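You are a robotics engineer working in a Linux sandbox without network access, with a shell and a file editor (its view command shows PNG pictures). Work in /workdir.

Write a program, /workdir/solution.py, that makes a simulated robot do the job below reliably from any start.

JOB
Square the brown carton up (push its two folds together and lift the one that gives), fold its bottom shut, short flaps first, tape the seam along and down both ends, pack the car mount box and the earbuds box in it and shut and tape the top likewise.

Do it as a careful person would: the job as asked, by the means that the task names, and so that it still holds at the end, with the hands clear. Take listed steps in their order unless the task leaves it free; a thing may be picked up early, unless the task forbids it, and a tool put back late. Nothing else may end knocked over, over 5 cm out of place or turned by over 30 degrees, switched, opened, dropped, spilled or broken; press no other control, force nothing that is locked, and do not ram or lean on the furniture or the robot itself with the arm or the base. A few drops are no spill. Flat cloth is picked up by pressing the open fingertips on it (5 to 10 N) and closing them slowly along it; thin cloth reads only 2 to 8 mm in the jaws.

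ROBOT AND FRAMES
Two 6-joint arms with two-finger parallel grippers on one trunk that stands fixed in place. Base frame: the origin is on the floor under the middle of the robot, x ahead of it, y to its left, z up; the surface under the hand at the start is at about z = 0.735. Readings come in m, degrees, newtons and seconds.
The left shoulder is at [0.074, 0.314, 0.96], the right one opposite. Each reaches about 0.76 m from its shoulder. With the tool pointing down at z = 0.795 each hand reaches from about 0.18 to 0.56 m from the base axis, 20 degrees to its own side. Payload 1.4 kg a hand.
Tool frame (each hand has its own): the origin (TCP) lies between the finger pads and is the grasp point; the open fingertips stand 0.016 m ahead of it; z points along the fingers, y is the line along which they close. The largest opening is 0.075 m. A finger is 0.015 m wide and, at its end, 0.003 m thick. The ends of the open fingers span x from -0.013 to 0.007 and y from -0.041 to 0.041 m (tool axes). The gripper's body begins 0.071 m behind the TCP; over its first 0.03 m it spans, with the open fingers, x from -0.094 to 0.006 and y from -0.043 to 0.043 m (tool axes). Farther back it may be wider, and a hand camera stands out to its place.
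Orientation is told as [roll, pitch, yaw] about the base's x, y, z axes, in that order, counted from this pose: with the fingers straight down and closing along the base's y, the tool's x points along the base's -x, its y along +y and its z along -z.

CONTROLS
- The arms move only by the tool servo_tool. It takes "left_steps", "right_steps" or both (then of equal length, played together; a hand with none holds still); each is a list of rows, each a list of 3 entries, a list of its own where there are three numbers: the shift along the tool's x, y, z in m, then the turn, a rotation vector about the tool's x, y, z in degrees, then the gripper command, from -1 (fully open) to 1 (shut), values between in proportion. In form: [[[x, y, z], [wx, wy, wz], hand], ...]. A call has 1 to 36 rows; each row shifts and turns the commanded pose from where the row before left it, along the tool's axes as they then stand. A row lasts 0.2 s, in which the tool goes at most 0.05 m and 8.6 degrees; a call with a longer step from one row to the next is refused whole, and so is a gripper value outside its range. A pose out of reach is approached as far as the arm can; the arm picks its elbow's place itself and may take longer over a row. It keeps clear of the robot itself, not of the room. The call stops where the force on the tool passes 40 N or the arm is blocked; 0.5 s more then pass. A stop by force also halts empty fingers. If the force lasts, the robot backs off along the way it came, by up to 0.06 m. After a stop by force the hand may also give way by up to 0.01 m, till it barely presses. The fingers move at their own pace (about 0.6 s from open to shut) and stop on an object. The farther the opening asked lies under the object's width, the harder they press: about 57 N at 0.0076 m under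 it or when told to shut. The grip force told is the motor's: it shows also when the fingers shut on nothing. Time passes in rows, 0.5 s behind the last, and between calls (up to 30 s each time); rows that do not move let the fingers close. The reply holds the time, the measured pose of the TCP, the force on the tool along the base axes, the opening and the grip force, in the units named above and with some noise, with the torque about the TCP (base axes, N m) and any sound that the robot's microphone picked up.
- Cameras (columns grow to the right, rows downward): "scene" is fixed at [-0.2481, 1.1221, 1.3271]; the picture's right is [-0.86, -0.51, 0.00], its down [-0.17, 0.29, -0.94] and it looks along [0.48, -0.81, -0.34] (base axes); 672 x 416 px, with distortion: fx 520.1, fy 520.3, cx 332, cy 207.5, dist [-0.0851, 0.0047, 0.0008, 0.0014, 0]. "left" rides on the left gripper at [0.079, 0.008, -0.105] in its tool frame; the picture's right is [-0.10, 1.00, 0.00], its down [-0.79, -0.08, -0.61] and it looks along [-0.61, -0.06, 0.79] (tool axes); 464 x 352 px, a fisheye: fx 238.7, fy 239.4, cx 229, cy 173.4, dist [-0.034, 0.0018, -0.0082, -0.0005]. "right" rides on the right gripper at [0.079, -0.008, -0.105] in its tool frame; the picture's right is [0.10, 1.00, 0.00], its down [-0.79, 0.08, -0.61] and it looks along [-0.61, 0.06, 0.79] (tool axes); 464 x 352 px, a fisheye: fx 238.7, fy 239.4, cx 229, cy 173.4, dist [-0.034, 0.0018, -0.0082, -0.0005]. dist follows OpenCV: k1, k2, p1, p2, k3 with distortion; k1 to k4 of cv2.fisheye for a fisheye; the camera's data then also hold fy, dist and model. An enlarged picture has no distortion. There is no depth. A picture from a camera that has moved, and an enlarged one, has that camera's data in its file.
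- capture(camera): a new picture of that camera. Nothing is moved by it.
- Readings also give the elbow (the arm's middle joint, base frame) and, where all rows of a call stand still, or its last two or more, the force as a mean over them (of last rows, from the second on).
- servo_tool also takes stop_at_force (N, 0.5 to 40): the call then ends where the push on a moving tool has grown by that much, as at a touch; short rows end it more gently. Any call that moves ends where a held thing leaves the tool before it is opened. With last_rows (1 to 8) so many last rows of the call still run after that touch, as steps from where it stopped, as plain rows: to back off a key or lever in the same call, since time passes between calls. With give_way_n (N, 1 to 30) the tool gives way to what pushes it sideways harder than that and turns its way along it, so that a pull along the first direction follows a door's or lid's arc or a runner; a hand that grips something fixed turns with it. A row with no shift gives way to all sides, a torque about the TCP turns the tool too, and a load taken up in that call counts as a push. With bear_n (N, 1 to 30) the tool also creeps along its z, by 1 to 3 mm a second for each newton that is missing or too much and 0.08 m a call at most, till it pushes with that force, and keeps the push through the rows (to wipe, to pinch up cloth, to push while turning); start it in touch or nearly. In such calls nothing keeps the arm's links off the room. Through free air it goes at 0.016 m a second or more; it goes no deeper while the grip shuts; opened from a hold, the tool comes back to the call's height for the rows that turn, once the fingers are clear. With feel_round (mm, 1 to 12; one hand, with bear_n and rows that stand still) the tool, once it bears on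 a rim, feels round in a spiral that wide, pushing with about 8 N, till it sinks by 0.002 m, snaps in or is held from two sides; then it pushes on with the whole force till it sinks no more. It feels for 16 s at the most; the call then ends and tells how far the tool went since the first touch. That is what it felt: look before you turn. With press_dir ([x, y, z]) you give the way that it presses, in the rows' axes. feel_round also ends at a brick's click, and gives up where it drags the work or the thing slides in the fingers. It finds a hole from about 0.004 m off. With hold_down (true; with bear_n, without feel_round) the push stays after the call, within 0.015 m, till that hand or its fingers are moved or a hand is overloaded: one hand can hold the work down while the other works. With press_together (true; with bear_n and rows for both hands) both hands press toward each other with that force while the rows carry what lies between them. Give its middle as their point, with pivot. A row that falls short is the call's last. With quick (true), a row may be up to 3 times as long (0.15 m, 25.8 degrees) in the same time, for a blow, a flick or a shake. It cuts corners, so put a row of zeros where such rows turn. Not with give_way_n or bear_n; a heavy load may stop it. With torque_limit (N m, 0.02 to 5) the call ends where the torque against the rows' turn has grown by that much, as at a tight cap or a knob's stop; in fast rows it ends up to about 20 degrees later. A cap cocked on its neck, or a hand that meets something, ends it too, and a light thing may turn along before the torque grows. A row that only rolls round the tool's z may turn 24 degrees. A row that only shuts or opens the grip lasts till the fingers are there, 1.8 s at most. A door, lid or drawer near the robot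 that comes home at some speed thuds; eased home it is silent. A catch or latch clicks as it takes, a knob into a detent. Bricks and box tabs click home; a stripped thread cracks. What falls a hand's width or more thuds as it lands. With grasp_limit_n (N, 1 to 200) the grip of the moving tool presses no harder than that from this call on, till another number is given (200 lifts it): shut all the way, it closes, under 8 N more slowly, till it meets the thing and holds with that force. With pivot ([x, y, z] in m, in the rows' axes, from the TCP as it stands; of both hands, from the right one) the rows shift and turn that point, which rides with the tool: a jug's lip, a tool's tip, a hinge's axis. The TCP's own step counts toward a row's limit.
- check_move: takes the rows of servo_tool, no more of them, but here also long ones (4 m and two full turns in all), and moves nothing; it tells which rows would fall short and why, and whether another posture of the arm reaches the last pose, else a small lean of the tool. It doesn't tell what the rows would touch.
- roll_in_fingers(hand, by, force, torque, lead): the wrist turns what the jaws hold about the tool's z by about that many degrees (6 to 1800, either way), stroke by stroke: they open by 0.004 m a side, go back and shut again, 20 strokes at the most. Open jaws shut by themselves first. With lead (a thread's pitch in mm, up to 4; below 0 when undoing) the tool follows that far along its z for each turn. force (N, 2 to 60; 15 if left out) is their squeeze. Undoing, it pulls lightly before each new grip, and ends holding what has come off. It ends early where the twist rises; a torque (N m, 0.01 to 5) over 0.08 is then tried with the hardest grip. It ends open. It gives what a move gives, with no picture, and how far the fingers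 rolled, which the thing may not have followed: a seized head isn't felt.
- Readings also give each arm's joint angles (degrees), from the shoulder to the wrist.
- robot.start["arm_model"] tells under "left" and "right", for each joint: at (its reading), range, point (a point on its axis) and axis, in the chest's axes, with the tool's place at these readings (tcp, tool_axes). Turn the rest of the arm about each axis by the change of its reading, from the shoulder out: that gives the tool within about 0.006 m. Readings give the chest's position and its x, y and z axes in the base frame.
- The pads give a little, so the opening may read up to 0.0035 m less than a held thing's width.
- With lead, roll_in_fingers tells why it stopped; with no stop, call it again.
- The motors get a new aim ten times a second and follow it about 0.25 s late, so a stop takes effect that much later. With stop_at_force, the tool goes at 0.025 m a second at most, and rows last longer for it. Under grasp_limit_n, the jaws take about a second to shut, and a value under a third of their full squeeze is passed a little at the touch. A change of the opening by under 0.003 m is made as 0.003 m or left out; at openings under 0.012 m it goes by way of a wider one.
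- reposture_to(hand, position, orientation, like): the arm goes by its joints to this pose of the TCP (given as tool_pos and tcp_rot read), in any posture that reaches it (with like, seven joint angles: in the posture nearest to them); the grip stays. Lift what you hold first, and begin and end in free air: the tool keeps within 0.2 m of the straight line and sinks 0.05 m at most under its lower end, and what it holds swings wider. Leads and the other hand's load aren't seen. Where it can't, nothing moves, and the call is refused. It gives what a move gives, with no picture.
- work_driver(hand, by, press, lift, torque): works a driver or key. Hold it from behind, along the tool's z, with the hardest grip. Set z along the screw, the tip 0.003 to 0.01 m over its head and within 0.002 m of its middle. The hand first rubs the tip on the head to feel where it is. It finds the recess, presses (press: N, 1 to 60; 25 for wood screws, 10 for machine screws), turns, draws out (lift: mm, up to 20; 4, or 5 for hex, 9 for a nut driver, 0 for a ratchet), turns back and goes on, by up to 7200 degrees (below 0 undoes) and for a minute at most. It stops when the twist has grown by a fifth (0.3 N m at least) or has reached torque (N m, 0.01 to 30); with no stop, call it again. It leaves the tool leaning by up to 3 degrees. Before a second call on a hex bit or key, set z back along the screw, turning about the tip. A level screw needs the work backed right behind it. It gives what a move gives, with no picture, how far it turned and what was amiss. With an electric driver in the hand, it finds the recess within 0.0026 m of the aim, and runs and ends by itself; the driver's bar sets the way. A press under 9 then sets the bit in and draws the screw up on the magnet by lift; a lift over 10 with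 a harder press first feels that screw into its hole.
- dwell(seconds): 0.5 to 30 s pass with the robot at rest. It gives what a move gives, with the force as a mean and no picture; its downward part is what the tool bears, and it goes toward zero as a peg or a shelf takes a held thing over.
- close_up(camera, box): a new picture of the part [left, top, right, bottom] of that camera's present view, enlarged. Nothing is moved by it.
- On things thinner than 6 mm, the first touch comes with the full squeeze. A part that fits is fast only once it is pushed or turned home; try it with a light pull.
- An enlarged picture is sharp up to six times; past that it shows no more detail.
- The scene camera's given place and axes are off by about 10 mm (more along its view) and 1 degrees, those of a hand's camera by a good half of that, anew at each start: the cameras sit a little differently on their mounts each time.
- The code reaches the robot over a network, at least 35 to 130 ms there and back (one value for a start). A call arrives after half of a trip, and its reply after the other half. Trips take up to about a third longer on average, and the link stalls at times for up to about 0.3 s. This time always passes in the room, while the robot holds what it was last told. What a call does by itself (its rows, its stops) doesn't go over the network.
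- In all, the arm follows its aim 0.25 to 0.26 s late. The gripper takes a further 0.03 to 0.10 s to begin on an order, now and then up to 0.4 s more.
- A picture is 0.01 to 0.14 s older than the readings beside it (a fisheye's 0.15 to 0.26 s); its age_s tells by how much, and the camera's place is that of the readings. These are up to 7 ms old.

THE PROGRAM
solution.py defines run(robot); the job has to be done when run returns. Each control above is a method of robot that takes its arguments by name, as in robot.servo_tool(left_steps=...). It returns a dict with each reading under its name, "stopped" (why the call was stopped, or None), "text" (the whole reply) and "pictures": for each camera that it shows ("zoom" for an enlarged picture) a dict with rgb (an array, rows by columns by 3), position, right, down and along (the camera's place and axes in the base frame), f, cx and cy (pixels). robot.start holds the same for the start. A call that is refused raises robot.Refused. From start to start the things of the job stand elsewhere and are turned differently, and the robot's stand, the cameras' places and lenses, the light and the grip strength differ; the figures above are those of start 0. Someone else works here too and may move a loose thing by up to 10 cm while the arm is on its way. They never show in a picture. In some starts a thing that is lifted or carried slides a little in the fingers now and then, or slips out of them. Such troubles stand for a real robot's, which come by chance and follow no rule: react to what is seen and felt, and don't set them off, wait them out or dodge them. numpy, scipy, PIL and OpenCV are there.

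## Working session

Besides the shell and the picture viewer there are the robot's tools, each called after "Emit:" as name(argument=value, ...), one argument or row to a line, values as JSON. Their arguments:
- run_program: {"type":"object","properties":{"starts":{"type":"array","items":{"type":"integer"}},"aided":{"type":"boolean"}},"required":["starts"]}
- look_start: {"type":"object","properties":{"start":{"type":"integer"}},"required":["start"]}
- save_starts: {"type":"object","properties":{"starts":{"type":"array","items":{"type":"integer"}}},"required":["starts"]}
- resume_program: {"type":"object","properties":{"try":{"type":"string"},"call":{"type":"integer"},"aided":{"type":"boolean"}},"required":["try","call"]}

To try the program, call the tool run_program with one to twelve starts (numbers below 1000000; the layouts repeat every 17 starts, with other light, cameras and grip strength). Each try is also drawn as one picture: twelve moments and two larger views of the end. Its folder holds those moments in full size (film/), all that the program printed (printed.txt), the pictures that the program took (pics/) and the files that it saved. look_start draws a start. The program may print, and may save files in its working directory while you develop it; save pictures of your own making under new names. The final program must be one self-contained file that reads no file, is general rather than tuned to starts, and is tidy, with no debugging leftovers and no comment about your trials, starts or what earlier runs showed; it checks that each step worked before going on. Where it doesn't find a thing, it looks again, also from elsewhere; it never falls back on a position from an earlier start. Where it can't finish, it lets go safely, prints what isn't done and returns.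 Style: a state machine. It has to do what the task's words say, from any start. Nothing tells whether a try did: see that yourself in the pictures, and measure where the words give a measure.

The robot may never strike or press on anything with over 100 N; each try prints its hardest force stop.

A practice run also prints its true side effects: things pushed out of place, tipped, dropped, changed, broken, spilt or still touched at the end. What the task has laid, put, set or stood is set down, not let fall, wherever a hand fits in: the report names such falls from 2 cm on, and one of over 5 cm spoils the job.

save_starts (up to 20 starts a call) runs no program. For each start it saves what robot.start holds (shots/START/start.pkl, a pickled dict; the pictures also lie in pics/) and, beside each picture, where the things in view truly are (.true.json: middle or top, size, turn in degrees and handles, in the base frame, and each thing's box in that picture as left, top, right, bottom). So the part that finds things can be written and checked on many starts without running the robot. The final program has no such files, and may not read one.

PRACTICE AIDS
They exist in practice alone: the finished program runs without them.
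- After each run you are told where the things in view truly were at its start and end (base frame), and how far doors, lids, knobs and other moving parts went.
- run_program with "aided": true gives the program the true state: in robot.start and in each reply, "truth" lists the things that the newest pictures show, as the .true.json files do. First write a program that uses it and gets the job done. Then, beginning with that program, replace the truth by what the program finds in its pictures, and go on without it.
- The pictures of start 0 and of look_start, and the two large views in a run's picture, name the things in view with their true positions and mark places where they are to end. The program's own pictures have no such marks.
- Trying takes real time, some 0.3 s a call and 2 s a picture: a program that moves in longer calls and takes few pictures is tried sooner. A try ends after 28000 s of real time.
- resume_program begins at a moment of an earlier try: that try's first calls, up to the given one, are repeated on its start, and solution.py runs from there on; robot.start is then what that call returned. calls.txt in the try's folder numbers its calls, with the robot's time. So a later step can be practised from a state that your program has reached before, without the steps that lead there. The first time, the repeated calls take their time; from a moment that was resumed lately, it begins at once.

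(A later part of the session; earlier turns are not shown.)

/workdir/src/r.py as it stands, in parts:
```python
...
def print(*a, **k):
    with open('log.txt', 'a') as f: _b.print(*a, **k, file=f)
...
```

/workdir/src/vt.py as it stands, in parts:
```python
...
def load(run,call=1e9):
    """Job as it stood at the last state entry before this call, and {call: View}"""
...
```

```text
truly, at the end (base frame, m): brown carton middle [0.51, 0.006, 0.793], turned -86.0 degrees; packing board middle [0.379, -0.223, 0.738], turned -90.0 degrees; brown carton left wall middle [0.425, 0.111, 0.793], turned to 90.1 degrees (shut 90.0, open 0.0); brown carton right wall middle [0.442, -0.112, 0.793], turned to 90.1 degrees (shut 90.0, open 0.0); brown carton right top flap middle [0.439, -0.074, 0.833], turned to 100.2 degrees (shut 90.0, open 0.0); brown carton left top flap middle [0.428, 0.074, 0.834], turned to 99.9 degrees (shut 90.0, open 0.0); brown carton back top flap middle [0.395, -0.003, 0.844], turned to 90.7 degrees (shut 90.0, open 0.0); red tape gun middle [0.374, -0.57, 0.77], turned 11.0 degrees; brown carton back wall middle [0.357, -0.006, 0.793], turned to 89.9 degrees (shut 90.0, open 0.0); brown carton front top flap middle [0.472, 0.003, 0.843], turned to 90.9 degrees (shut 90.0, open 0.0); short pink lead middle [0.419, 0.588, 0.737]; narrow pink plug middle [0.502, 0.569, 0.739], turned -90.0 degrees; wide pink plug middle [0.501, 0.609, 0.739], turned -90.0 degrees
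truly, parts that move: brown carton back wall turns from 90 (shut) to 0 (open) degrees: 178 at the start, 45 to 178 on the way, 89.9 at the end; brown carton left wall turns from 90 (shut) to 0 (open) degrees: 2 at the start, 2 to 135 on the way, 90.1 at the end; brown carton front top flap turns from 90 (shut) to 0 (open) degrees: 0 at the start, -2.8 to 91 on the way, 90.9 at the end; brown carton back top flap turns from 90 (shut) to 0 (open) degrees: 0 at the start, -12.1 to 90.9 on the way, 90.7 at the end; brown carton left top flap turns from 90 (shut) to 0 (open) degrees: 0 at the start, 0 to 164.6 on the way, 99.9 at the end; brown carton front bottom flap turns from 90 (shut) to 0 (open) degrees: 0 at the start, 0 to 91 on the way, 90.1 at the end; brown carton back bottom flap turns from 90 (shut) to 0 (open) degrees: 0 at the start, -14.6 to 91 on the way, 90 at the end; brown carton left bottom flap turns from 90 (shut) to 0 (open) degrees: 0 at the start, 0 to 163.5 on the way, 95.8 at the end

start 55: the program ran to its end; ended at 1446 s after 786 calls; force stops 0; side effects: none; picture: runs/114_start55/film.png
truly, at the start (base frame, m): brown carton middle [0.335, -0.168, 0.743], turned -101.0 degrees; car mount box middle [0.334, 0.076, 0.765], turned -123.0 degrees; brown carton inside top [0.291, -0.16, 0.819], turned -101.0 degrees; earbuds box middle [0.406, 0.219, 0.757], turned 39.0 degrees; brown carton left wall middle [0.341, -0.134, 0.749], turned to 2.0 degrees (shut 90.0, open 0.0); packing board middle [0.393, -0.18, 0.738], turned -89.0 degrees; brown carton left top flap middle [0.425, -0.149, 0.749], turned to 0.0 degrees (shut 90.0, open 0.0); brown carton front top flap middle [0.422, -0.185, 0.743], turned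 to 0.0 degrees (shut 90.0, open 0.0); brown carton left bottom flap middle [0.258, -0.118, 0.749], turned to 0.0 degrees (shut 90.0, open 0.0); brown carton front bottom flap middle [0.247, -0.152, 0.743], turned to 0.0 degrees (shut 90.0, open 0.0); brown carton back wall middle [0.307, -0.316, 0.752], turned to 178.0 degrees (shut 90.0, open 0.0); brown carton back top flap middle [0.394, -0.332, 0.752], turned to 0.0 degrees (shut 90.0, open 0.0); brown carton back bottom flap middle [0.22, -0.299, 0.752], turned to 0.0 degrees (shut 90.0, open 0.0); red tape gun middle [0.391, -0.531, 0.77], turned 11.0 degrees; carton leaflet middle [0.766, -0.205, 0.868], turned -92.0 degrees
truly, at the end (base frame, m): brown carton middle [0.498, 0.0, 0.793], turned -87.0 degrees; packing board middle [0.394, -0.18, 0.738], turned -89.0 degrees; brown carton right wall middle [0.428, -0.116, 0.793], turned to 89.8 degrees (shut 90.0, open 0.0); brown carton left wall middle [0.415, 0.107, 0.793], turned to 89.8 degrees (shut 90.0, open 0.0); brown carton right top flap middle [0.425, -0.079, 0.834], turned to 99.0 degrees (shut 90.0, open 0.0); brown carton left top flap middle [0.417, 0.069, 0.834], turned to 99.6 degrees (shut 90.0, open 0.0); red tape gun middle [0.39, -0.528, 0.77], turned 11.0 degrees; brown carton back top flap middle [0.383, -0.007, 0.843], turned to 90.9 degrees (shut 90.0, open 0.0); brown carton back wall middle [0.345, -0.009, 0.793], turned to 90.2 degrees (shut 90.0, open 0.0); brown carton front top flap middle [0.46, -0.002, 0.843], turned to 90.9 degrees (shut 90.0, open 0.0); short pink lead middle [0.419, 0.638, 0.737]; narrow pink plug middle [0.502, 0.619, 0.739], turned -90.0 degrees
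truly, parts that move: brown carton left wall turns from 90 (shut) to 0 (open) degrees: 2 at the start, 2 to 135 on the way, 89.8 at the end; brown carton left top flap turns from 90 (shut) to 0 (open) degrees: 0 at the start, 0 to 164.1 on the way, 99.6 at the end; brown carton front top flap turns from 90 (shut) to 0 (open) degrees: 0 at the start, -2.2 to 90.9 on the way, 90.9 at the end; brown carton left bottom flap turns from 90 (shut) to 0 (open) degrees: 0 at the start, 0 to 163.5 on the way, 95.8 at the end; brown carton front bottom flap turns from 90 (shut) to 0 (open) degrees: 0 at the start, 0 to 91 on the way, 90.1 at the end; brown carton back wall turns from 90 (shut) to 0 (open) degrees: 178 at the start, 45 to 178 on the way, 90.2 at the end; brown carton back top flap turns from 90 (shut) to 0 (open) degrees: 0 at the start, -13.8 to 90.9 on the way, 90.9 at the end; brown carton back bottom flap turns from 90 (shut) to 0 (open) degrees: 0 at the start, -14.6 to 91 on the way, 90 at the end
tape: the tape has not stuck
tape: stopped in row 11 (right hand): the held thing left the tool; the commanded pose is now the measured one
tape: stopped in row 5 (right hand): the held thing left the tool; the commanded pose is now the measured one
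tape: the tape has not stuck

start 56: the program ran to its end; ended at 915 s after 558 calls; force stops 0; side effects: none; picture: runs/114_start56/film.png
truly, at the start (base frame, m): brown carton middle [0.491, -0.187, 0.743], turned -61.0 degrees; car mount box middle [0.366, 0.139, 0.765], turned -159.0 degrees; brown carton inside top [0.453, -0.209, 0.819], turned -61.0 degrees; earbuds box middle [0.404, 0.02, 0.757], turned 107.0 degrees; brown carton front bottom flap middle [0.414, -0.231, 0.743], turned to 0.0 degrees (shut 90.0, open 0.0); brown carton back bottom flap middle [0.488, -0.361, 0.752], turned to 0.0 degrees (shut 90.0, open 0.0); brown carton left bottom flap middle [0.4, -0.198, 0.749], turned to 0.0 degrees (shut 90.0, open 0.0); brown carton left wall middle [0.474, -0.156, 0.749], turned to 2.0 degrees (shut 90.0, open 0.0); brown carton back wall middle [0.565, -0.317, 0.752], turned to 178.0 degrees (shut 90.0, open 0.0); packing board middle [0.536, -0.216, 0.738], turned -91.0 degrees; brown carton front top flap middle [0.569, -0.143, 0.743], turned to 0.0 degrees (shut 90.0, open 0.0); brown carton left top flap middle [0.548, -0.115, 0.749], turned to 0.0 degrees (shut 90.0, open 0.0); brown carton back top flap middle [0.642, -0.274, 0.752], turned to 0.0 degrees (shut 90.0, open 0.0); red tape gun middle [0.525, -0.566, 0.77], turned 9.0 degrees; short pink lead middle [0.569, 0.588, 0.737]; short blue lead middle [0.569, 0.673, 0.737]
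truly, at the end (base frame, m): brown carton middle [0.518, 0.007, 0.793], turned -89.0 degrees; brown carton right wall middle [0.443, -0.109, 0.793], turned to 88.1 degrees (shut 90.0, open 0.0); brown carton left wall middle [0.438, 0.115, 0.793], turned to 88.1 degrees (shut 90.0, open 0.0); brown carton right top flap middle [0.441, -0.071, 0.835], turned to 98.4 degrees (shut 90.0, open 0.0); brown carton left top flap middle [0.44, 0.077, 0.833], turned to 100.9 degrees (shut 90.0, open 0.0); packing board middle [0.537, -0.215, 0.738], turned -91.0 degrees; brown carton back top flap middle [0.402, -0.001, 0.844], turned to 90.3 degrees (shut 90.0, open 0.0); brown carton back wall middle [0.364, -0.001, 0.793], turned to 91.9 degrees (shut 90.0, open 0.0); brown carton front top flap middle [0.479, 0.006, 0.844], turned to 90.7 degrees (shut 90.0, open 0.0); red tape gun middle [0.524, -0.566, 0.77], turned 9.0 degrees; short pink lead middle [0.569, 0.588, 0.737]
truly, parts that move: brown carton front bottom flap turns from 90 (shut) to 0 (open) degrees: 0 at the start, -0.5 to 90.6 on the way, 90 at the end; brown carton back bottom flap turns from 90 (shut) to 0 (open) degrees: 0 at the start, -14.5 to 90.6 on the way, 90 at the end; brown carton left bottom flap turns from 90 (shut) to 0 (open) degrees: 0 at the start, 0 to 164.9 on the way, 96.5 at the end; brown carton left wall turns from 90 (shut) to 0 (open) degrees: 2 at the start, 2 to 135 on the way, 88.1 at the end; brown carton back wall turns from 90 (shut) to 0 (open) degrees: 178 at the start, 45 to 178 on the way, 91.9 at the end; brown carton front top flap turns from 90 (shut) to 0 (open) degrees: 0 at the start, -2 to 90.7 on the way, 90.7 at the end; brown carton left top flap turns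 from 90 (shut) to 0 (open) degrees: 0 at the start, 0 to 164.7 on the way, 100.9 at the end; brown carton back top flap turns from 90 (shut) to 0 (open) degrees: 0 at the start, -13.6 to 90.6 on the way, 90.3 at the end

start 57: the program ran to its end; ended at 1290 s after 751 calls; force stops 0; side effects: none; picture: runs/114_start57/film.png
truly, at the start (base frame, m): car mount box middle [0.302, 0.129, 0.765], turned 174.0 degrees; brown carton inside top [0.45, -0.05, 0.819], turned -91.0 degrees; earbuds box middle [0.431, 0.185, 0.757], turned 5.0 degrees; brown carton front bottom flap middle [0.405, -0.049, 0.743], turned to 0.0 degrees (shut 90.0, open 0.0); brown carton back bottom flap middle [0.402, -0.199, 0.752], turned to 0.0 degrees (shut 90.0, open 0.0); brown carton left bottom flap middle [0.41, -0.014, 0.749], turned to 0.0 degrees (shut 90.0, open 0.0); packing board middle [0.485, -0.13, 0.738], turned -90.0 degrees; brown carton back wall middle [0.491, -0.201, 0.752], turned to 178.0 degrees (shut 90.0, open 0.0); brown carton left wall middle [0.495, -0.016, 0.749], turned to 2.0 degrees (shut 90.0, open 0.0); brown carton front top flap middle [0.583, -0.053, 0.743], turned to 0.0 degrees (shut 90.0, open 0.0); brown carton left top flap middle [0.58, -0.018, 0.749], turned to 0.0 degrees (shut 90.0, open 0.0); brown carton back top flap middle [0.58, -0.203, 0.752], turned to 0.0 degrees (shut 90.0, open 0.0)
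truly, at the end (base frame, m): brown carton middle [0.539, 0.035, 0.793], turned -76.0 degrees; brown carton left wall middle [0.437, 0.126, 0.793], turned to 91.0 degrees (shut 90.0, open 0.0); brown carton left top flap middle [0.446, 0.089, 0.835], turned to 97.8 degrees (shut 90.0, open 0.0); brown carton right wall middle [0.491, -0.091, 0.793], turned to 91.0 degrees (shut 90.0, open 0.0); brown carton right top flap middle [0.483, -0.055, 0.832], turned to 102.9 degrees (shut 90.0, open 0.0); red tape gun middle [0.481, -0.482, 0.77], turned 10.0 degrees; brown carton back top flap middle [0.426, 0.01, 0.844], turned to 90.1 degrees (shut 90.0, open 0.0); packing board middle [0.486, -0.131, 0.738], turned -90.0 degrees; brown carton front top flap middle [0.502, 0.026, 0.843], turned to 90.9 degrees (shut 90.0, open 0.0); brown carton back wall middle [0.389, 0.001, 0.793], turned to 89.0 degrees (shut 90.0, open 0.0)
truly, parts that move: brown carton front bottom flap turns from 90 (shut) to 0 (open) degrees: 0 at the start, 0 to 90.7 on the way, 90 at the end; brown carton back bottom flap turns from 90 (shut) to 0 (open) degrees: 0 at the start, -12.8 to 90.7 on the way, 90 at the end; brown carton left bottom flap turns from 90 (shut) to 0 (open) degrees: 0 at the start, 0 to 162.2 on the way, 94.7 at the end; brown carton back wall turns from 90 (shut) to 0 (open) degrees: 178 at the start, 45 to 178 on the way, 89 at the end; brown carton left wall turns from 90 (shut) to 0 (open) degrees: 2 at the start, 2 to 135 on the way, 91 at the end; brown carton front top flap turns from 90 (shut) to 0 (open) degrees: 0 at the start, -2.3 to 90.9 on the way, 90.9 at the end; brown carton left top flap turns from 90 (shut) to 0 (open) degrees: 0 at the start,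 0 to 161.9 on the way, 97.8 at the end; brown carton back top flap turns from 90 (shut) to 0 (open) degrees: 0 at the start, -11.9 to 90.7 on the way, 90.1 at the end
tape: stopped in row 1 (right hand): the held thing left the tool; the commanded pose is now the measured one
tape: the tape has not stuck
tape: stopped in row 15 (right hand): the held thing left the tool; the commanded pose is now the measured one
tape: the roller has left its way

start 58: the program ran to its end; ended at 1024 s after 575 calls; force stops 0; side effects: none; picture: runs/114_start58/film.png
truly, at the start (base frame, m): brown carton middle [0.486, -0.017, 0.743], turned -90.0 degrees; car mount box middle [0.583, 0.193, 0.765], turned 132.0 degrees; brown carton inside top [0.441, -0.017, 0.819], turned -90.0 degrees; earbuds box middle [0.436, 0.303, 0.757], turned 115.0 degrees; brown carton back bottom flap middle [0.398, -0.167, 0.752], turned to 0.0 degrees (shut 90.0, open 0.0); brown carton front bottom flap middle [0.397, -0.017, 0.743], turned to 0.0 degrees (shut 90.0, open 0.0); brown carton left bottom flap middle [0.401, 0.018, 0.749], turned to 0.0 degrees (shut 90.0, open 0.0); brown carton back wall middle [0.487, -0.167, 0.752], turned to 178.0 degrees (shut 90.0, open 0.0); brown carton left wall middle [0.486, 0.018, 0.749], turned to 2.0 degrees (shut 90.0, open 0.0); packing board middle [0.536, -0.091, 0.738], turned -90.0 degrees; short pink lead middle [0.568, 0.689, 0.737]; brown carton back top flap middle [0.576, -0.166, 0.752], turned to 0.0 degrees (shut 90.0, open 0.0); brown carton front top flap middle [0.575, -0.016, 0.743], turned to 0.0 degrees (shut 90.0, open 0.0); brown carton left top flap middle [0.571, 0.019, 0.749], turned to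 0.0 degrees (shut 90.0, open 0.0); short blue lead middle [0.568, 0.774, 0.737]; narrow pink plug middle [0.652, 0.669, 0.739], turned -90.0 degrees
truly, at the end (base frame, m): brown carton middle [0.514, -0.001, 0.793], turned -89.0 degrees; brown carton right wall middle [0.439, -0.113, 0.793], turned to 90.6 degrees (shut 90.0, open 0.0); brown carton left wall middle [0.435, 0.111, 0.793], turned to 90.6 degrees (shut 90.0, open 0.0); brown carton right top flap middle [0.439, -0.076, 0.832], turned to 101.6 degrees (shut 90.0, open 0.0); brown carton left top flap middle [0.435, 0.073, 0.834], turned to 98.5 degrees (shut 90.0, open 0.0); red tape gun middle [0.536, -0.442, 0.77], turned 10.0 degrees; brown carton back top flap middle [0.398, -0.001, 0.844], turned to 90.5 degrees (shut 90.0, open 0.0); brown carton back wall middle [0.36, -0.002, 0.793], turned to 89.4 degrees (shut 90.0, open 0.0); brown carton front top flap middle [0.476, -0.001, 0.843], turned to 90.9 degrees (shut 90.0, open 0.0); packing board middle [0.537, -0.091, 0.738], turned -90.0 degrees
truly, parts that move: brown carton back bottom flap turns from 90 (shut) to 0 (open) degrees: 0 at the start, -14.1 to 90.9 on the way, 90 at the end; brown carton front bottom flap turns from 90 (shut) to 0 (open) degrees: 0 at the start, -0.3 to 90.8 on the way, 90 at the end; brown carton left bottom flap turns from 90 (shut) to 0 (open) degrees: 0 at the start, 0 to 163.7 on the way, 95.8 at the end; brown carton back wall turns from 90 (shut) to 0 (open) degrees: 178 at the start, 45 to 178 on the way, 89.4 at the end; brown carton left wall turns from 90 (shut) to 0 (open) degrees: 2 at the start, 2 to 135 on the way, 90.6 at the end; brown carton back top flap turns from 90 (shut) to 0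 (open) degrees: 0 at the start, -11.2 to 90.9 on the way, 90.5 at the end; brown carton front top flap turns from 90 (shut) to 0 (open) degrees: 0 at the start, -1.5 to 91 on the way, 90.9 at the end; brown carton left top flap turns from 90 (shut) to 0 (open) degrees: 0 at the start, 0 to 162.5 on the way, 98.5 at the end
pack: stopped in row 4 (left hand): the held thing left the tool; the commanded pose is now the measured one

start 59: the program ran to its end; ended at 944 s after 544 calls; force stops 0; side effects: none; picture: runs/114_start59/film.png
truly, at the start (base frame, m): car mount box middle [0.473, 0.197, 0.765], turned -72.0 degrees; brown carton inside top [0.431, 0.012, 0.819], turned -83.0 degrees; earbuds box middle [0.594, 0.204, 0.757], turned 74.0 degrees; brown carton back bottom flap middle [0.404, -0.142, 0.752], turned to 0.0 degrees (shut 90.0, open 0.0); brown carton front bottom flap middle [0.387, 0.007, 0.743], turned to 0.0 degrees (shut 90.0, open 0.0); brown carton left bottom flap middle [0.386, 0.042, 0.749], turned to 0.0 degrees (shut 90.0, open 0.0); brown carton back wall middle [0.493, -0.131, 0.752], turned to 178.0 degrees (shut 90.0, open 0.0); brown carton left wall middle [0.471, 0.052, 0.749], turned to 2.0 degrees (shut 90.0, open 0.0); packing board middle [0.531, -0.126, 0.738], turned -89.0 degrees; brown carton back top flap middle [0.581, -0.121, 0.752], turned to 0.0 degrees (shut 90.0, open 0.0); brown carton front top flap middle [0.563, 0.028, 0.743], turned to 0.0 degrees (shut 90.0, open 0.0); brown carton left top flap middle [0.555, 0.062, 0.749], turned to 0.0 degrees (shut 90.0, open 0.0)
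truly, at the end (base frame, m): brown carton middle [0.513, 0.008, 0.793], turned -89.0 degrees; brown carton right wall middle [0.438, -0.107, 0.793], turned to 89.2 degrees (shut 90.0, open 0.0); brown carton right top flap middle [0.437, -0.069, 0.835], turned to 97.7 degrees (shut 90.0, open 0.0); brown carton left wall middle [0.433, 0.117, 0.793], turned to 89.2 degrees (shut 90.0, open 0.0); brown carton left top flap middle [0.435, 0.079, 0.834], turned to 99.4 degrees (shut 90.0, open 0.0); brown carton back top flap middle [0.397, 0.004, 0.844], turned to 90.7 degrees (shut 90.0, open 0.0); red tape gun middle [0.531, -0.479, 0.77], turned 11.0 degrees; brown carton back wall middle [0.359, 0.003, 0.793], turned to 90.8 degrees (shut 90.0, open 0.0); packing board middle [0.531, -0.126, 0.738], turned -89.0 degrees; brown carton front top flap middle [0.474, 0.007, 0.843], turned to 90.8 degrees (shut 90.0, open 0.0)
truly, parts that move: brown carton back bottom flap turns from 90 (shut) to 0 (open) degrees: 0 at the start, -15.1 to 90.8 on the way, 90 at the end; brown carton front bottom flap turns from 90 (shut) to 0 (open) degrees: 0 at the start, -0.3 to 91 on the way, 90 at the end; brown carton left bottom flap turns from 90 (shut) to 0 (open) degrees: 0 at the start, 0 to 162.6 on the way, 95.2 at the end; brown carton back wall turns from 90 (shut) to 0 (open) degrees: 178 at the start, 45 to 178 on the way, 90.8 at the end; brown carton left wall turns from 90 (shut) to 0 (open) degrees: 2 at the start, 2 to 135 on the way, 89.2 at the end; brown carton back top flap turns from 90 (shut) to 0 (open) degrees: 0 at the start, -12.4 to 90.8 on the way, 90.7 at the end; brown carton front top flap turns from 90 (shut) to 0 (open) degrees: 0 at the start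, -2.2 to 90.9 on the way, 90.8 at the end; brown carton left top flap turns from 90 (shut) to 0 (open) degrees: 0 at the start, 0 to 163.3 on the way, 99.4 at the end

start 60: the program ran to its end; ended at 925 s after 540 calls; force stops 0; side effects: none; picture: runs/114_start60/film.png
truly, at the start (base frame, m): brown carton middle [0.363, -0.016, 0.743], turned -76.0 degrees; car mount box middle [0.369, 0.296, 0.765], turned 50.0 degrees; brown carton inside top [0.32, -0.027, 0.819], turned -76.0 degrees; earbuds box middle [0.487, 0.193, 0.757], turned -43.0 degrees; brown carton front bottom flap middle [0.277, -0.038, 0.743], turned to 0.0 degrees (shut 90.0, open 0.0); brown carton left bottom flap middle [0.272, -0.003, 0.749], turned to 0.0 degrees (shut 90.0, open 0.0); brown carton back bottom flap middle [0.314, -0.184, 0.752], turned to 0.0 degrees (shut 90.0, open 0.0); brown carton left wall middle [0.354, 0.018, 0.749], turned to 2.0 degrees (shut 90.0, open 0.0); brown carton back wall middle [0.4, -0.161, 0.752], turned to 178.0 degrees (shut 90.0, open 0.0); packing board middle [0.432, -0.097, 0.738], turned -90.0 degrees; brown carton front top flap middle [0.449, 0.006, 0.743], turned to 0.0 degrees (shut 90.0, open 0.0); brown carton left top flap middle [0.436, 0.039, 0.749], turned to 0.0 degrees (shut 90.0, open 0.0); brown carton back top flap middle [0.486, -0.139, 0.752], turned to 0.0 degrees (shut 90.0, open 0.0); red tape gun middle [0.427, -0.448, 0.77], turned 10.0 degrees
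truly, at the end (base frame, m): brown carton middle [0.5, 0.002, 0.793], turned -87.0 degrees; red tape gun middle [0.427, -0.446, 0.77], turned 11.0 degrees; brown carton right wall middle [0.429, -0.114, 0.793], turned to 89.3 degrees (shut 90.0, open 0.0); brown carton left wall middle [0.417, 0.109, 0.793], turned to 89.3 degrees (shut 90.0, open 0.0); brown carton right top flap middle [0.427, -0.077, 0.835], turned to 98.5 degrees (shut 90.0, open 0.0); brown carton left top flap middle [0.42, 0.072, 0.833], turned to 100.7 degrees (shut 90.0, open 0.0); packing board middle [0.432, -0.097, 0.738], turned -90.0 degrees; brown carton back top flap middle [0.385, -0.006, 0.844], turned to 90.6 degrees (shut 90.0, open 0.0); brown carton back wall middle [0.346, -0.008, 0.793], turned to 90.7 degrees (shut 90.0, open 0.0); brown carton front top flap middle [0.462, 0.0, 0.843], turned to 90.9 degrees (shut 90.0, open 0.0)
truly, parts that move: brown carton front bottom flap turns from 90 (shut) to 0 (open) degrees: 0 at the start, 0 to 90.8 on the way, 90 at the end; brown carton left bottom flap turns from 90 (shut) to 0 (open) degrees: 0 at the start, 0 to 163.1 on the way, 95.5 at the end; brown carton back bottom flap turns from 90 (shut) to 0 (open) degrees: 0 at the start, -15 to 90.8 on the way, 90 at the end; brown carton left wall turns from 90 (shut) to 0 (open) degrees: 2 at the start, 2 to 135 on the way, 89.3 at the end; brown carton back wall turns from 90 (shut) to 0 (open) degrees: 178 at the start, 45 to 178 on the way, 90.7 at the end; brown carton front top flap turns from 90 (shut) to 0 (open) degrees: 0 at the start, -2.5 to 90.9 on the way, 90.9 at the end; brown carton left top flap turns from 90 (shut) to 0 (open) degrees: 0 at the start,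 0 to 163.4 on the way, 100.7 at the end; brown carton back top flap turns from 90 (shut) to 0 (open) degrees: 0 at the start, -11.4 to 90.8 on the way, 90.6 at the end

start 61: the program ran to its end; ended at 1179 s after 633 calls; force stops 0; side effects: none; picture: runs/114_start61/film.png
truly, at the start (base frame, m): brown carton middle [0.321, -0.188, 0.743], turned -11.0 degrees; car mount box middle [0.289, 0.134, 0.765], turned -74.0 degrees; brown carton inside top [0.312, -0.231, 0.819], turned -11.0 degrees; earbuds box middle [0.412, 0.028, 0.757], turned -9.0 degrees; brown carton front bottom flap middle [0.304, -0.275, 0.743], turned to 0.0 degrees (shut 90.0, open 0.0); brown carton left bottom flap middle [0.27, -0.264, 0.749], turned to 0.0 degrees (shut 90.0, open 0.0); packing board middle [0.381, -0.247, 0.738], turned -90.0 degrees; brown carton back bottom flap middle [0.451, -0.303, 0.752], turned to 0.0 degrees (shut 90.0, open 0.0); brown carton left wall middle [0.286, -0.181, 0.749], turned to 2.0 degrees (shut 90.0, open 0.0); brown carton back wall middle [0.468, -0.216, 0.752], turned to 178.0 degrees (shut 90.0, open 0.0); short pink lead middle [0.419, 0.538, 0.737]; brown carton left top flap middle [0.302, -0.098, 0.749], turned to 0.0 degrees (shut 90.0, open 0.0); brown carton front top flap middle [0.337, -0.1, 0.743], turned to 0.0 degrees (shut 90.0, open 0.0); brown carton back top flap middle [0.485, -0.129, 0.752], turned to 0.0 degrees (shut 90.0, open 0.0); narrow pink plug middle [0.502, 0.519, 0.739], turned -90.0 degrees; brown carton right top flap middle [0.518, -0.139, 0.745], turned to -0.0 degrees (shut 90.0, open 0.0)
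truly, at the end (base frame, m): brown carton middle [0.512, 0.008, 0.793], turned -87.0 degrees; packing board middle [0.381, -0.247, 0.738], turned -90.0 degrees; brown carton left wall middle [0.429, 0.112, 0.793], turned to 87.5 degrees (shut 90.0, open 0.0); brown carton right wall middle [0.441, -0.111, 0.793], turned to 87.5 degrees (shut 90.0, open 0.0); brown carton right top flap middle [0.438, -0.074, 0.835], turned to 98.3 degrees (shut 90.0, open 0.0); brown carton left top flap middle [0.433, 0.075, 0.833], turned to 100.2 degrees (shut 90.0, open 0.0); brown carton back top flap middle [0.397, -0.005, 0.844], turned to 90.5 degrees (shut 90.0, open 0.0); brown carton back wall middle [0.359, -0.007, 0.793], turned to 92.5 degrees (shut 90.0, open 0.0); short pink lead middle [0.419, 0.538, 0.737]; brown carton front top flap middle [0.474, 0.006, 0.844], turned to 90.5 degrees (shut 90.0, open 0.0); red tape gun middle [0.38, -0.599, 0.77], turned 11.0 degrees; narrow pink plug middle [0.502, 0.519, 0.739], turned -90.0 degrees; wide pink plug middle [0.501, 0.559, 0.739], turned -90.0 degrees; short blue lead middle [0.419, 0.623, 0.737]; narrow blue plug middle [0.502, 0.604, 0.739], turned -90.0 degrees; carton leaflet middle [0.751, -0.314, 0.868], turned -91.0 degrees
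truly, parts that move: brown carton front bottom flap turns from 90 (shut) to 0 (open) degrees: 0 at the start, -0.9 to 90.6 on the way, 90 at the end; brown carton left bottom flap turns from 90 (shut) to 0 (open) degrees: 0 at the start, 0 to 165 on the way, 96.4 at the end; brown carton back bottom flap turns from 90 (shut) to 0 (open) degrees: 0 at the start, -15.5 to 90.6 on the way, 90 at the end; brown carton left wall turns from 90 (shut) to 0 (open) degrees: 2 at the start, 2 to 135 on the way, 87.5 at the end; brown carton back wall turns from 90 (shut) to 0 (open) degrees: 178 at the start, 45 to 178 on the way, 92.5 at the end; brown carton left top flap turns from 90 (shut) to 0 (open) degrees: 0 at the start, 0 to 165.6 on the way, 100.2 at the end; brown carton front top flap turns from 90 (shut) to 0 (open) degrees: 0 at the start, -1 to 90.6 on the way, 90.5 at the end; brown carton back top flap turns from 90 (shut) to 0 (open) degrees: 0 at the start, -11.6 to 90.6 on the way, 90.5 at the end
tape: stopped in row 16 (right hand): the held thing left the tool; the commanded pose is now the measured one

start 62: the program ran to its end; ended at 971 s after 541 calls; force stops 0; side effects: none; picture: runs/114_start62/film.png
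truly, at the start (base frame, m): brown carton middle [0.402, 0.007, 0.743], turned -86.0 degrees; car mount box middle [0.302, 0.176, 0.765], turned -105.0 degrees; brown carton inside top [0.357, 0.003, 0.819], turned -86.0 degrees; earbuds box middle [0.517, 0.202, 0.757], turned -61.0 degrees; brown carton back bottom flap middle [0.324, -0.149, 0.752], turned to 0.0 degrees (shut 90.0, open 0.0); brown carton front bottom flap middle [0.313, 0.0, 0.743], turned to 0.0 degrees (shut 90.0, open 0.0); brown carton back wall middle [0.413, -0.143, 0.752], turned to 178.0 degrees (shut 90.0, open 0.0); brown carton left bottom flap middle [0.315, 0.035, 0.749], turned to 0.0 degrees (shut 90.0, open 0.0); packing board middle [0.435, -0.145, 0.738], turned -90.0 degrees; brown carton left wall middle [0.399, 0.042, 0.749], turned to 2.0 degrees (shut 90.0, open 0.0); brown carton back top flap middle [0.502, -0.136, 0.752], turned to 0.0 degrees (shut 90.0, open 0.0); brown carton front top flap middle [0.491, 0.013, 0.743], turned to 0.0 degrees (shut 90.0, open 0.0); brown carton left top flap middle [0.484, 0.048, 0.749], turned to 0.0 degrees (shut 90.0, open 0.0)
truly, at the end (base frame, m): brown carton middle [0.511, 0.004, 0.793], turned -89.0 degrees; brown carton left wall middle [0.433, 0.114, 0.793], turned to 89.1 degrees (shut 90.0, open 0.0); brown carton right wall middle [0.436, -0.11, 0.793], turned to 89.1 degrees (shut 90.0, open 0.0); brown carton left top flap middle [0.434, 0.077, 0.833], turned to 101.0 degrees (shut 90.0, open 0.0); brown carton right top flap middle [0.435, -0.072, 0.835], turned to 98.4 degrees (shut 90.0, open 0.0); packing board middle [0.435, -0.145, 0.738], turned -90.0 degrees; red tape gun middle [0.428, -0.496,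 0.77], turned 11.0 degrees; brown carton back top flap middle [0.396, 0.0, 0.844], turned to 90.5 degrees (shut 90.0, open 0.0); brown carton back wall middle [0.358, 0.0, 0.793], turned to 90.9 degrees (shut 90.0, open 0.0); brown carton front top flap middle [0.473, 0.004, 0.843], turned to 90.9 degrees (shut 90.0, open 0.0); short pink lead middle [0.469, 0.638, 0.737]
truly, parts that move: brown carton back bottom flap turns from 90 (shut) to 0 (open) degrees: 0 at the start, -14.6 to 90.8 on the way, 90 at the end; brown carton front bottom flap turns from 90 (shut) to 0 (open) degrees: 0 at the start, -0.3 to 90.8 on the way, 90 at the end; brown carton back wall turns from 90 (shut) to 0 (open) degrees: 178 at the start, 45 to 178 on the way, 90.9 at the end; brown carton left bottom flap turns from 90 (shut) to 0 (open) degrees: 0 at the start, 0 to 162.8 on the way, 95.4 at the end; brown carton left wall turns from 90 (shut) to 0 (open) degrees: 2 at the start, 2 to 135 on the way, 89.1 at the end; brown carton back top flap turns from 90 (shut) to 0 (open) degrees: 0 at the start, -12.6 to 90.8 on the way, 90.5 at the end; brown carton front top flap turns from 90 (shut) to 0 (open) degrees: 0 at the start, -3 to 90.9 on the way, 90.9 at the end; brown carton left top flap turns from 90 (shut) to 0 (open) degrees: 0 at the start, 0 to 163.1 on the way, 101 at the end
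```

```bash
cd /workdir && ls runs/114_start55/pics | wc -l && ls runs/114_start55/pics | head -8 && python3 - <<'P'
import json,glob,numpy as np
for f in sorted(glob.glob('/workdir/runs/114_start54/pics/*.json'))[-60:]:
    j=json.load(open(f)); a=np.array(j['along']); print(f.split('/')[-1], np.round(j['position'],2), 'slope %.0f az %.0f'%(np.degrees(np.arcsin(-a[2])),np.degrees(np.arctan2(a[1],a[0]))))
print(j.keys())
P
```

```text
388
000_left.json
000_left.png
000_right.json
000_right.png
000_scene.json
000_scene.png
002_left.json
002_left.png
333_left.json [0.34 0.2  1.13] slope 27 az -65
334_right.json [ 0.33 -0.19  1.13] slope 28 az 63
337_right.json [ 0.42 -0.3   1.07] slope 6 az 87
344_left.json [0.34 0.24 1.12] slope 27 az -64
345_right.json [ 0.34 -0.2   1.12] slope 28 az 63
357_left.json [0.32 0.25 1.1 ] slope 27 az -65
358_right.json [ 0.32 -0.19  1.1 ] slope 28 az 63
361_left.json [0.21 0.23 1.  ] slope 57 az -10
363_left.json [0.21 0.23 0.96] slope 57 az -10
365_left.json [0.2  0.23 0.93] slope 57 az -10
369_left.json [0.2  0.23 0.89] slope 58 az -10
372_left.json [0.21 0.26 1.07] slope 35 az -5
374_left.json [0.26 0.02 1.07] slope 35 az -6
384_left.json [0.38 0.12 1.08] slope 49 az -72
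386_left.json [0.3  0.24 1.1 ] slope 27 az -65
387_right.json [ 0.29 -0.2   1.1 ] slope 28 az 63
392_left.json [0.36 0.23 0.98] slope 51 az -7
394_left.json [0.36 0.23 0.94] slope 52 az -7
396_left.json [0.36 0.23 0.9 ] slope 52 az -7
399_left.json [0.36 0.23 0.87] slope 52 az -7
402_left.json [0.23 0.26 1.06] slope 35 az -5
404_left.json [0.28 0.02 1.06] slope 36 az -6
414_left.json [0.38 0.12 1.08] slope 49 az -72
416_left.json [0.3  0.24 1.1 ] slope 27 az -65
417_right.json [ 0.29 -0.2   1.1 ] slope 28 az 63
427_left.json [0.29 0.24 1.1 ] slope 27 az -65
428_right.json [ 0.29 -0.2   1.1 ] slope 27 az 63
450_left.json [0.29 0.25 1.1 ] slope 27 az -64
451_right.json [ 0.29 -0.2   1.1 ] slope 28 az 63
456_right.json [ 0.29 -0.2   1.1 ] slope 29 az 63
459_right.json [ 0.39 -0.42  1.  ] slope 77 az -113
461_right.json [ 0.4  -0.41  0.96] slope 77 az -114
463_right.json [ 0.41 -0.39  0.93] slope 77 az -114
466_right.json [ 0.42 -0.38  0.9 ] slope 77 az -114
469_right.json [ 0.31 -0.41  1.02] slope -10 az -8
499_right.json [ 0.4  -0.42  1.  ] slope 77 az -113
502_left.json [0.3  0.25 1.1 ] slope 27 az -65
503_right.json [ 0.3 -0.2  1.1] slope 28 az 63
506_right.json [ 0.39 -0.29  1.06] slope 14 az 87
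512_left.json [0.29 0.23 1.1 ] slope 27 az -65
513_right.json [ 0.28 -0.21  1.1 ] slope 28 az 63
519_left.json [0.3  0.22 1.1 ] slope 27 az -65
520_right.json [ 0.29 -0.22  1.1 ] slope 28 az 62
526_left.json [0.3  0.22 1.1 ] slope 27 az -65
527_right.json [ 0.3  -0.22  1.1 ] slope 28 az 63
531_right.json [ 0.31 -0.22  1.1 ] slope 28 az 63
535_right.json [ 0.39 -0.42  1.  ] slope 77 az -112
537_right.json [ 0.4  -0.4   0.96] slope 77 az -114
539_right.json [ 0.41 -0.39  0.93] slope 78 az -116
542_right.json [ 0.42 -0.38  0.9 ] slope 78 az -115
545_right.json [ 0.33 -0.42  1.02] slope -10 az -2
575_right.json [ 0.39 -0.42  1.  ] slope 77 az -112
578_left.json [0.31 0.22 1.1 ] slope 27 az -65
579_right.json [ 0.31 -0.22  1.1 ] slope 28 az 63
581_right.json [ 0.41 -0.31  1.06] slope 14 az 87
584_right.json [ 0.34 -0.5   0.96] slope 42 az 59
586_right.json [ 0.35 -0.5   0.93] slope 42 az 58
588_right.json [ 0.35 -0.49  0.89] slope 42 az 59
591_right.json [ 0.36 -0.49  0.86] slope 42 az 59
600_right.json [ 0.21 -0.63  0.97] slope 42 az 15
dict_keys(['position', 'right', 'down', 'along', 'f', 'cx', 'cy', 'fy', 'dist', 'model', 'age_s'])
```

```bash
cd /workdir && cat > src/proof.py <<'E'
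"""montage: for each run the looks at the taped end (after every strip) and the last look into the carton"""
import sys, glob, json, cv2, numpy as np
rows = []
for d in sorted(d for a in sys.argv[2:] for d in glob.glob(f'/workdir/runs/{a}*')):
    strips, holds = [], []
    for f in sorted(glob.glob(d + '/pics/*.json'), key=lambda f: int(f.split('/')[-1].split('_')[0])):
        if 'true' in f: continue
        j = json.load(open(f)); a = np.array(j['along']); n = int(f.split('/')[-1].split('_')[0])
        slope, az = np.degrees(np.arcsin(-a[2])), np.degrees(np.arctan2(a[1], a[0]))
        if 'right' in f[-11:] and -4 < slope < 18 and az > 30 and n > 60:
            if strips and n - strips[-1][0] <= 3: strips[-1] = (n, f)
            else: strips.append((n, f))
        if 'left' in f[-11:] and 44 < slope < 55 and az < -50 and j['position'][1] < .2 and n > 60: holds.append((n, f))
    T = []
    for k, (n, f) in enumerate(strips + holds[-1:]):
        im = cv2.imread(f[:-4] + 'png'); hold = k >= len(strips)
        c = im[110:290, 130:330] if not hold else im[60:276, 110:350]
        c = np.uint8(255 * (cv2.resize(c, (222, 200)) / 255.) ** .75)
        cv2.putText(c, '%s #%d' % (d.split('start')[-1], n), (3, 14), 0, .5, (0, 0, 255), 1); T.append(c)
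    rows.append(T)
W = max(map(len, rows))
cv2.imwrite(sys.argv[1], np.vstack([np.hstack(T + [np.zeros((200, 222, 3), np.uint8)] * (W - len(T))) for T in rows]))
E
python3 src/proof.py /tmp/pr1.png 114_start51 114_start52 114_start53 114_start54 114_start56; python3 src/proof.py /tmp/pr2.png 114_start58 114_start59 114_start60 114_start61 114_start62; python3 src/proof.py /tmp/pr3.png 114_start55 114_start57
```

```text
(no output)
```

View /tmp/pr1.png

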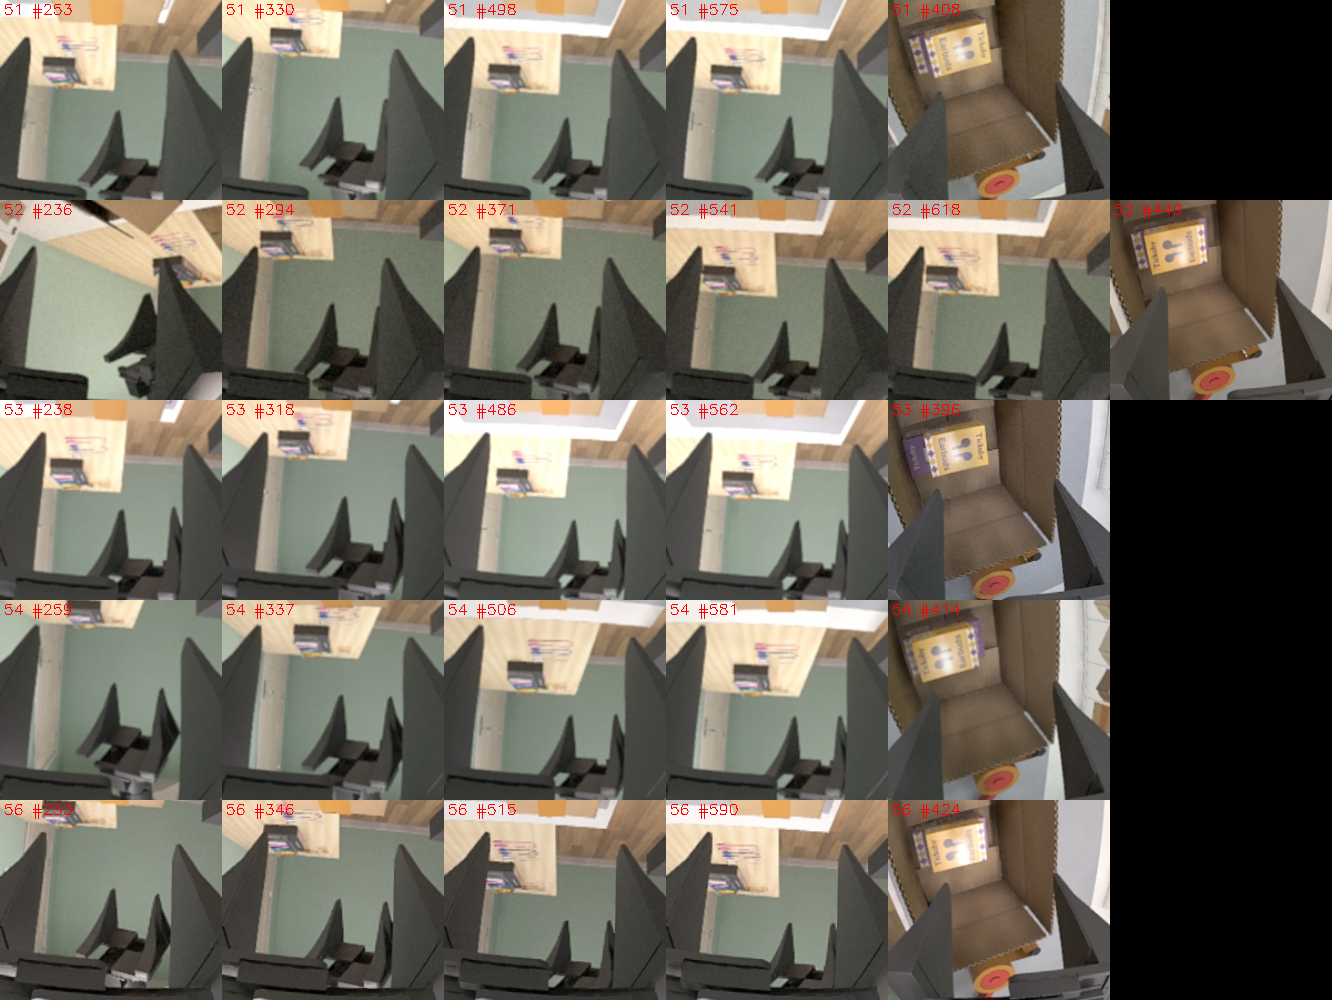

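```bash
cd /workdir && sed -i 's/c = im\[110:290, 130:330\] if not hold else im\[60:276, 110:350\]/c = im[0:150, 150:316][::-1, ::-1] if not hold else im[20:200, 110:310]/' src/proof.py && python3 src/proof.py /tmp/pr1.png 114_start51 114_start52 114_start53 114_start54 114_start56; python3 src/proof.py /tmp/pr2.png 114_start58 114_start59 114_start60 114_start61 114_start62; python3 src/proof.py /tmp/pr3.png 114_start55 114_start57
```

```text
(no output)
```

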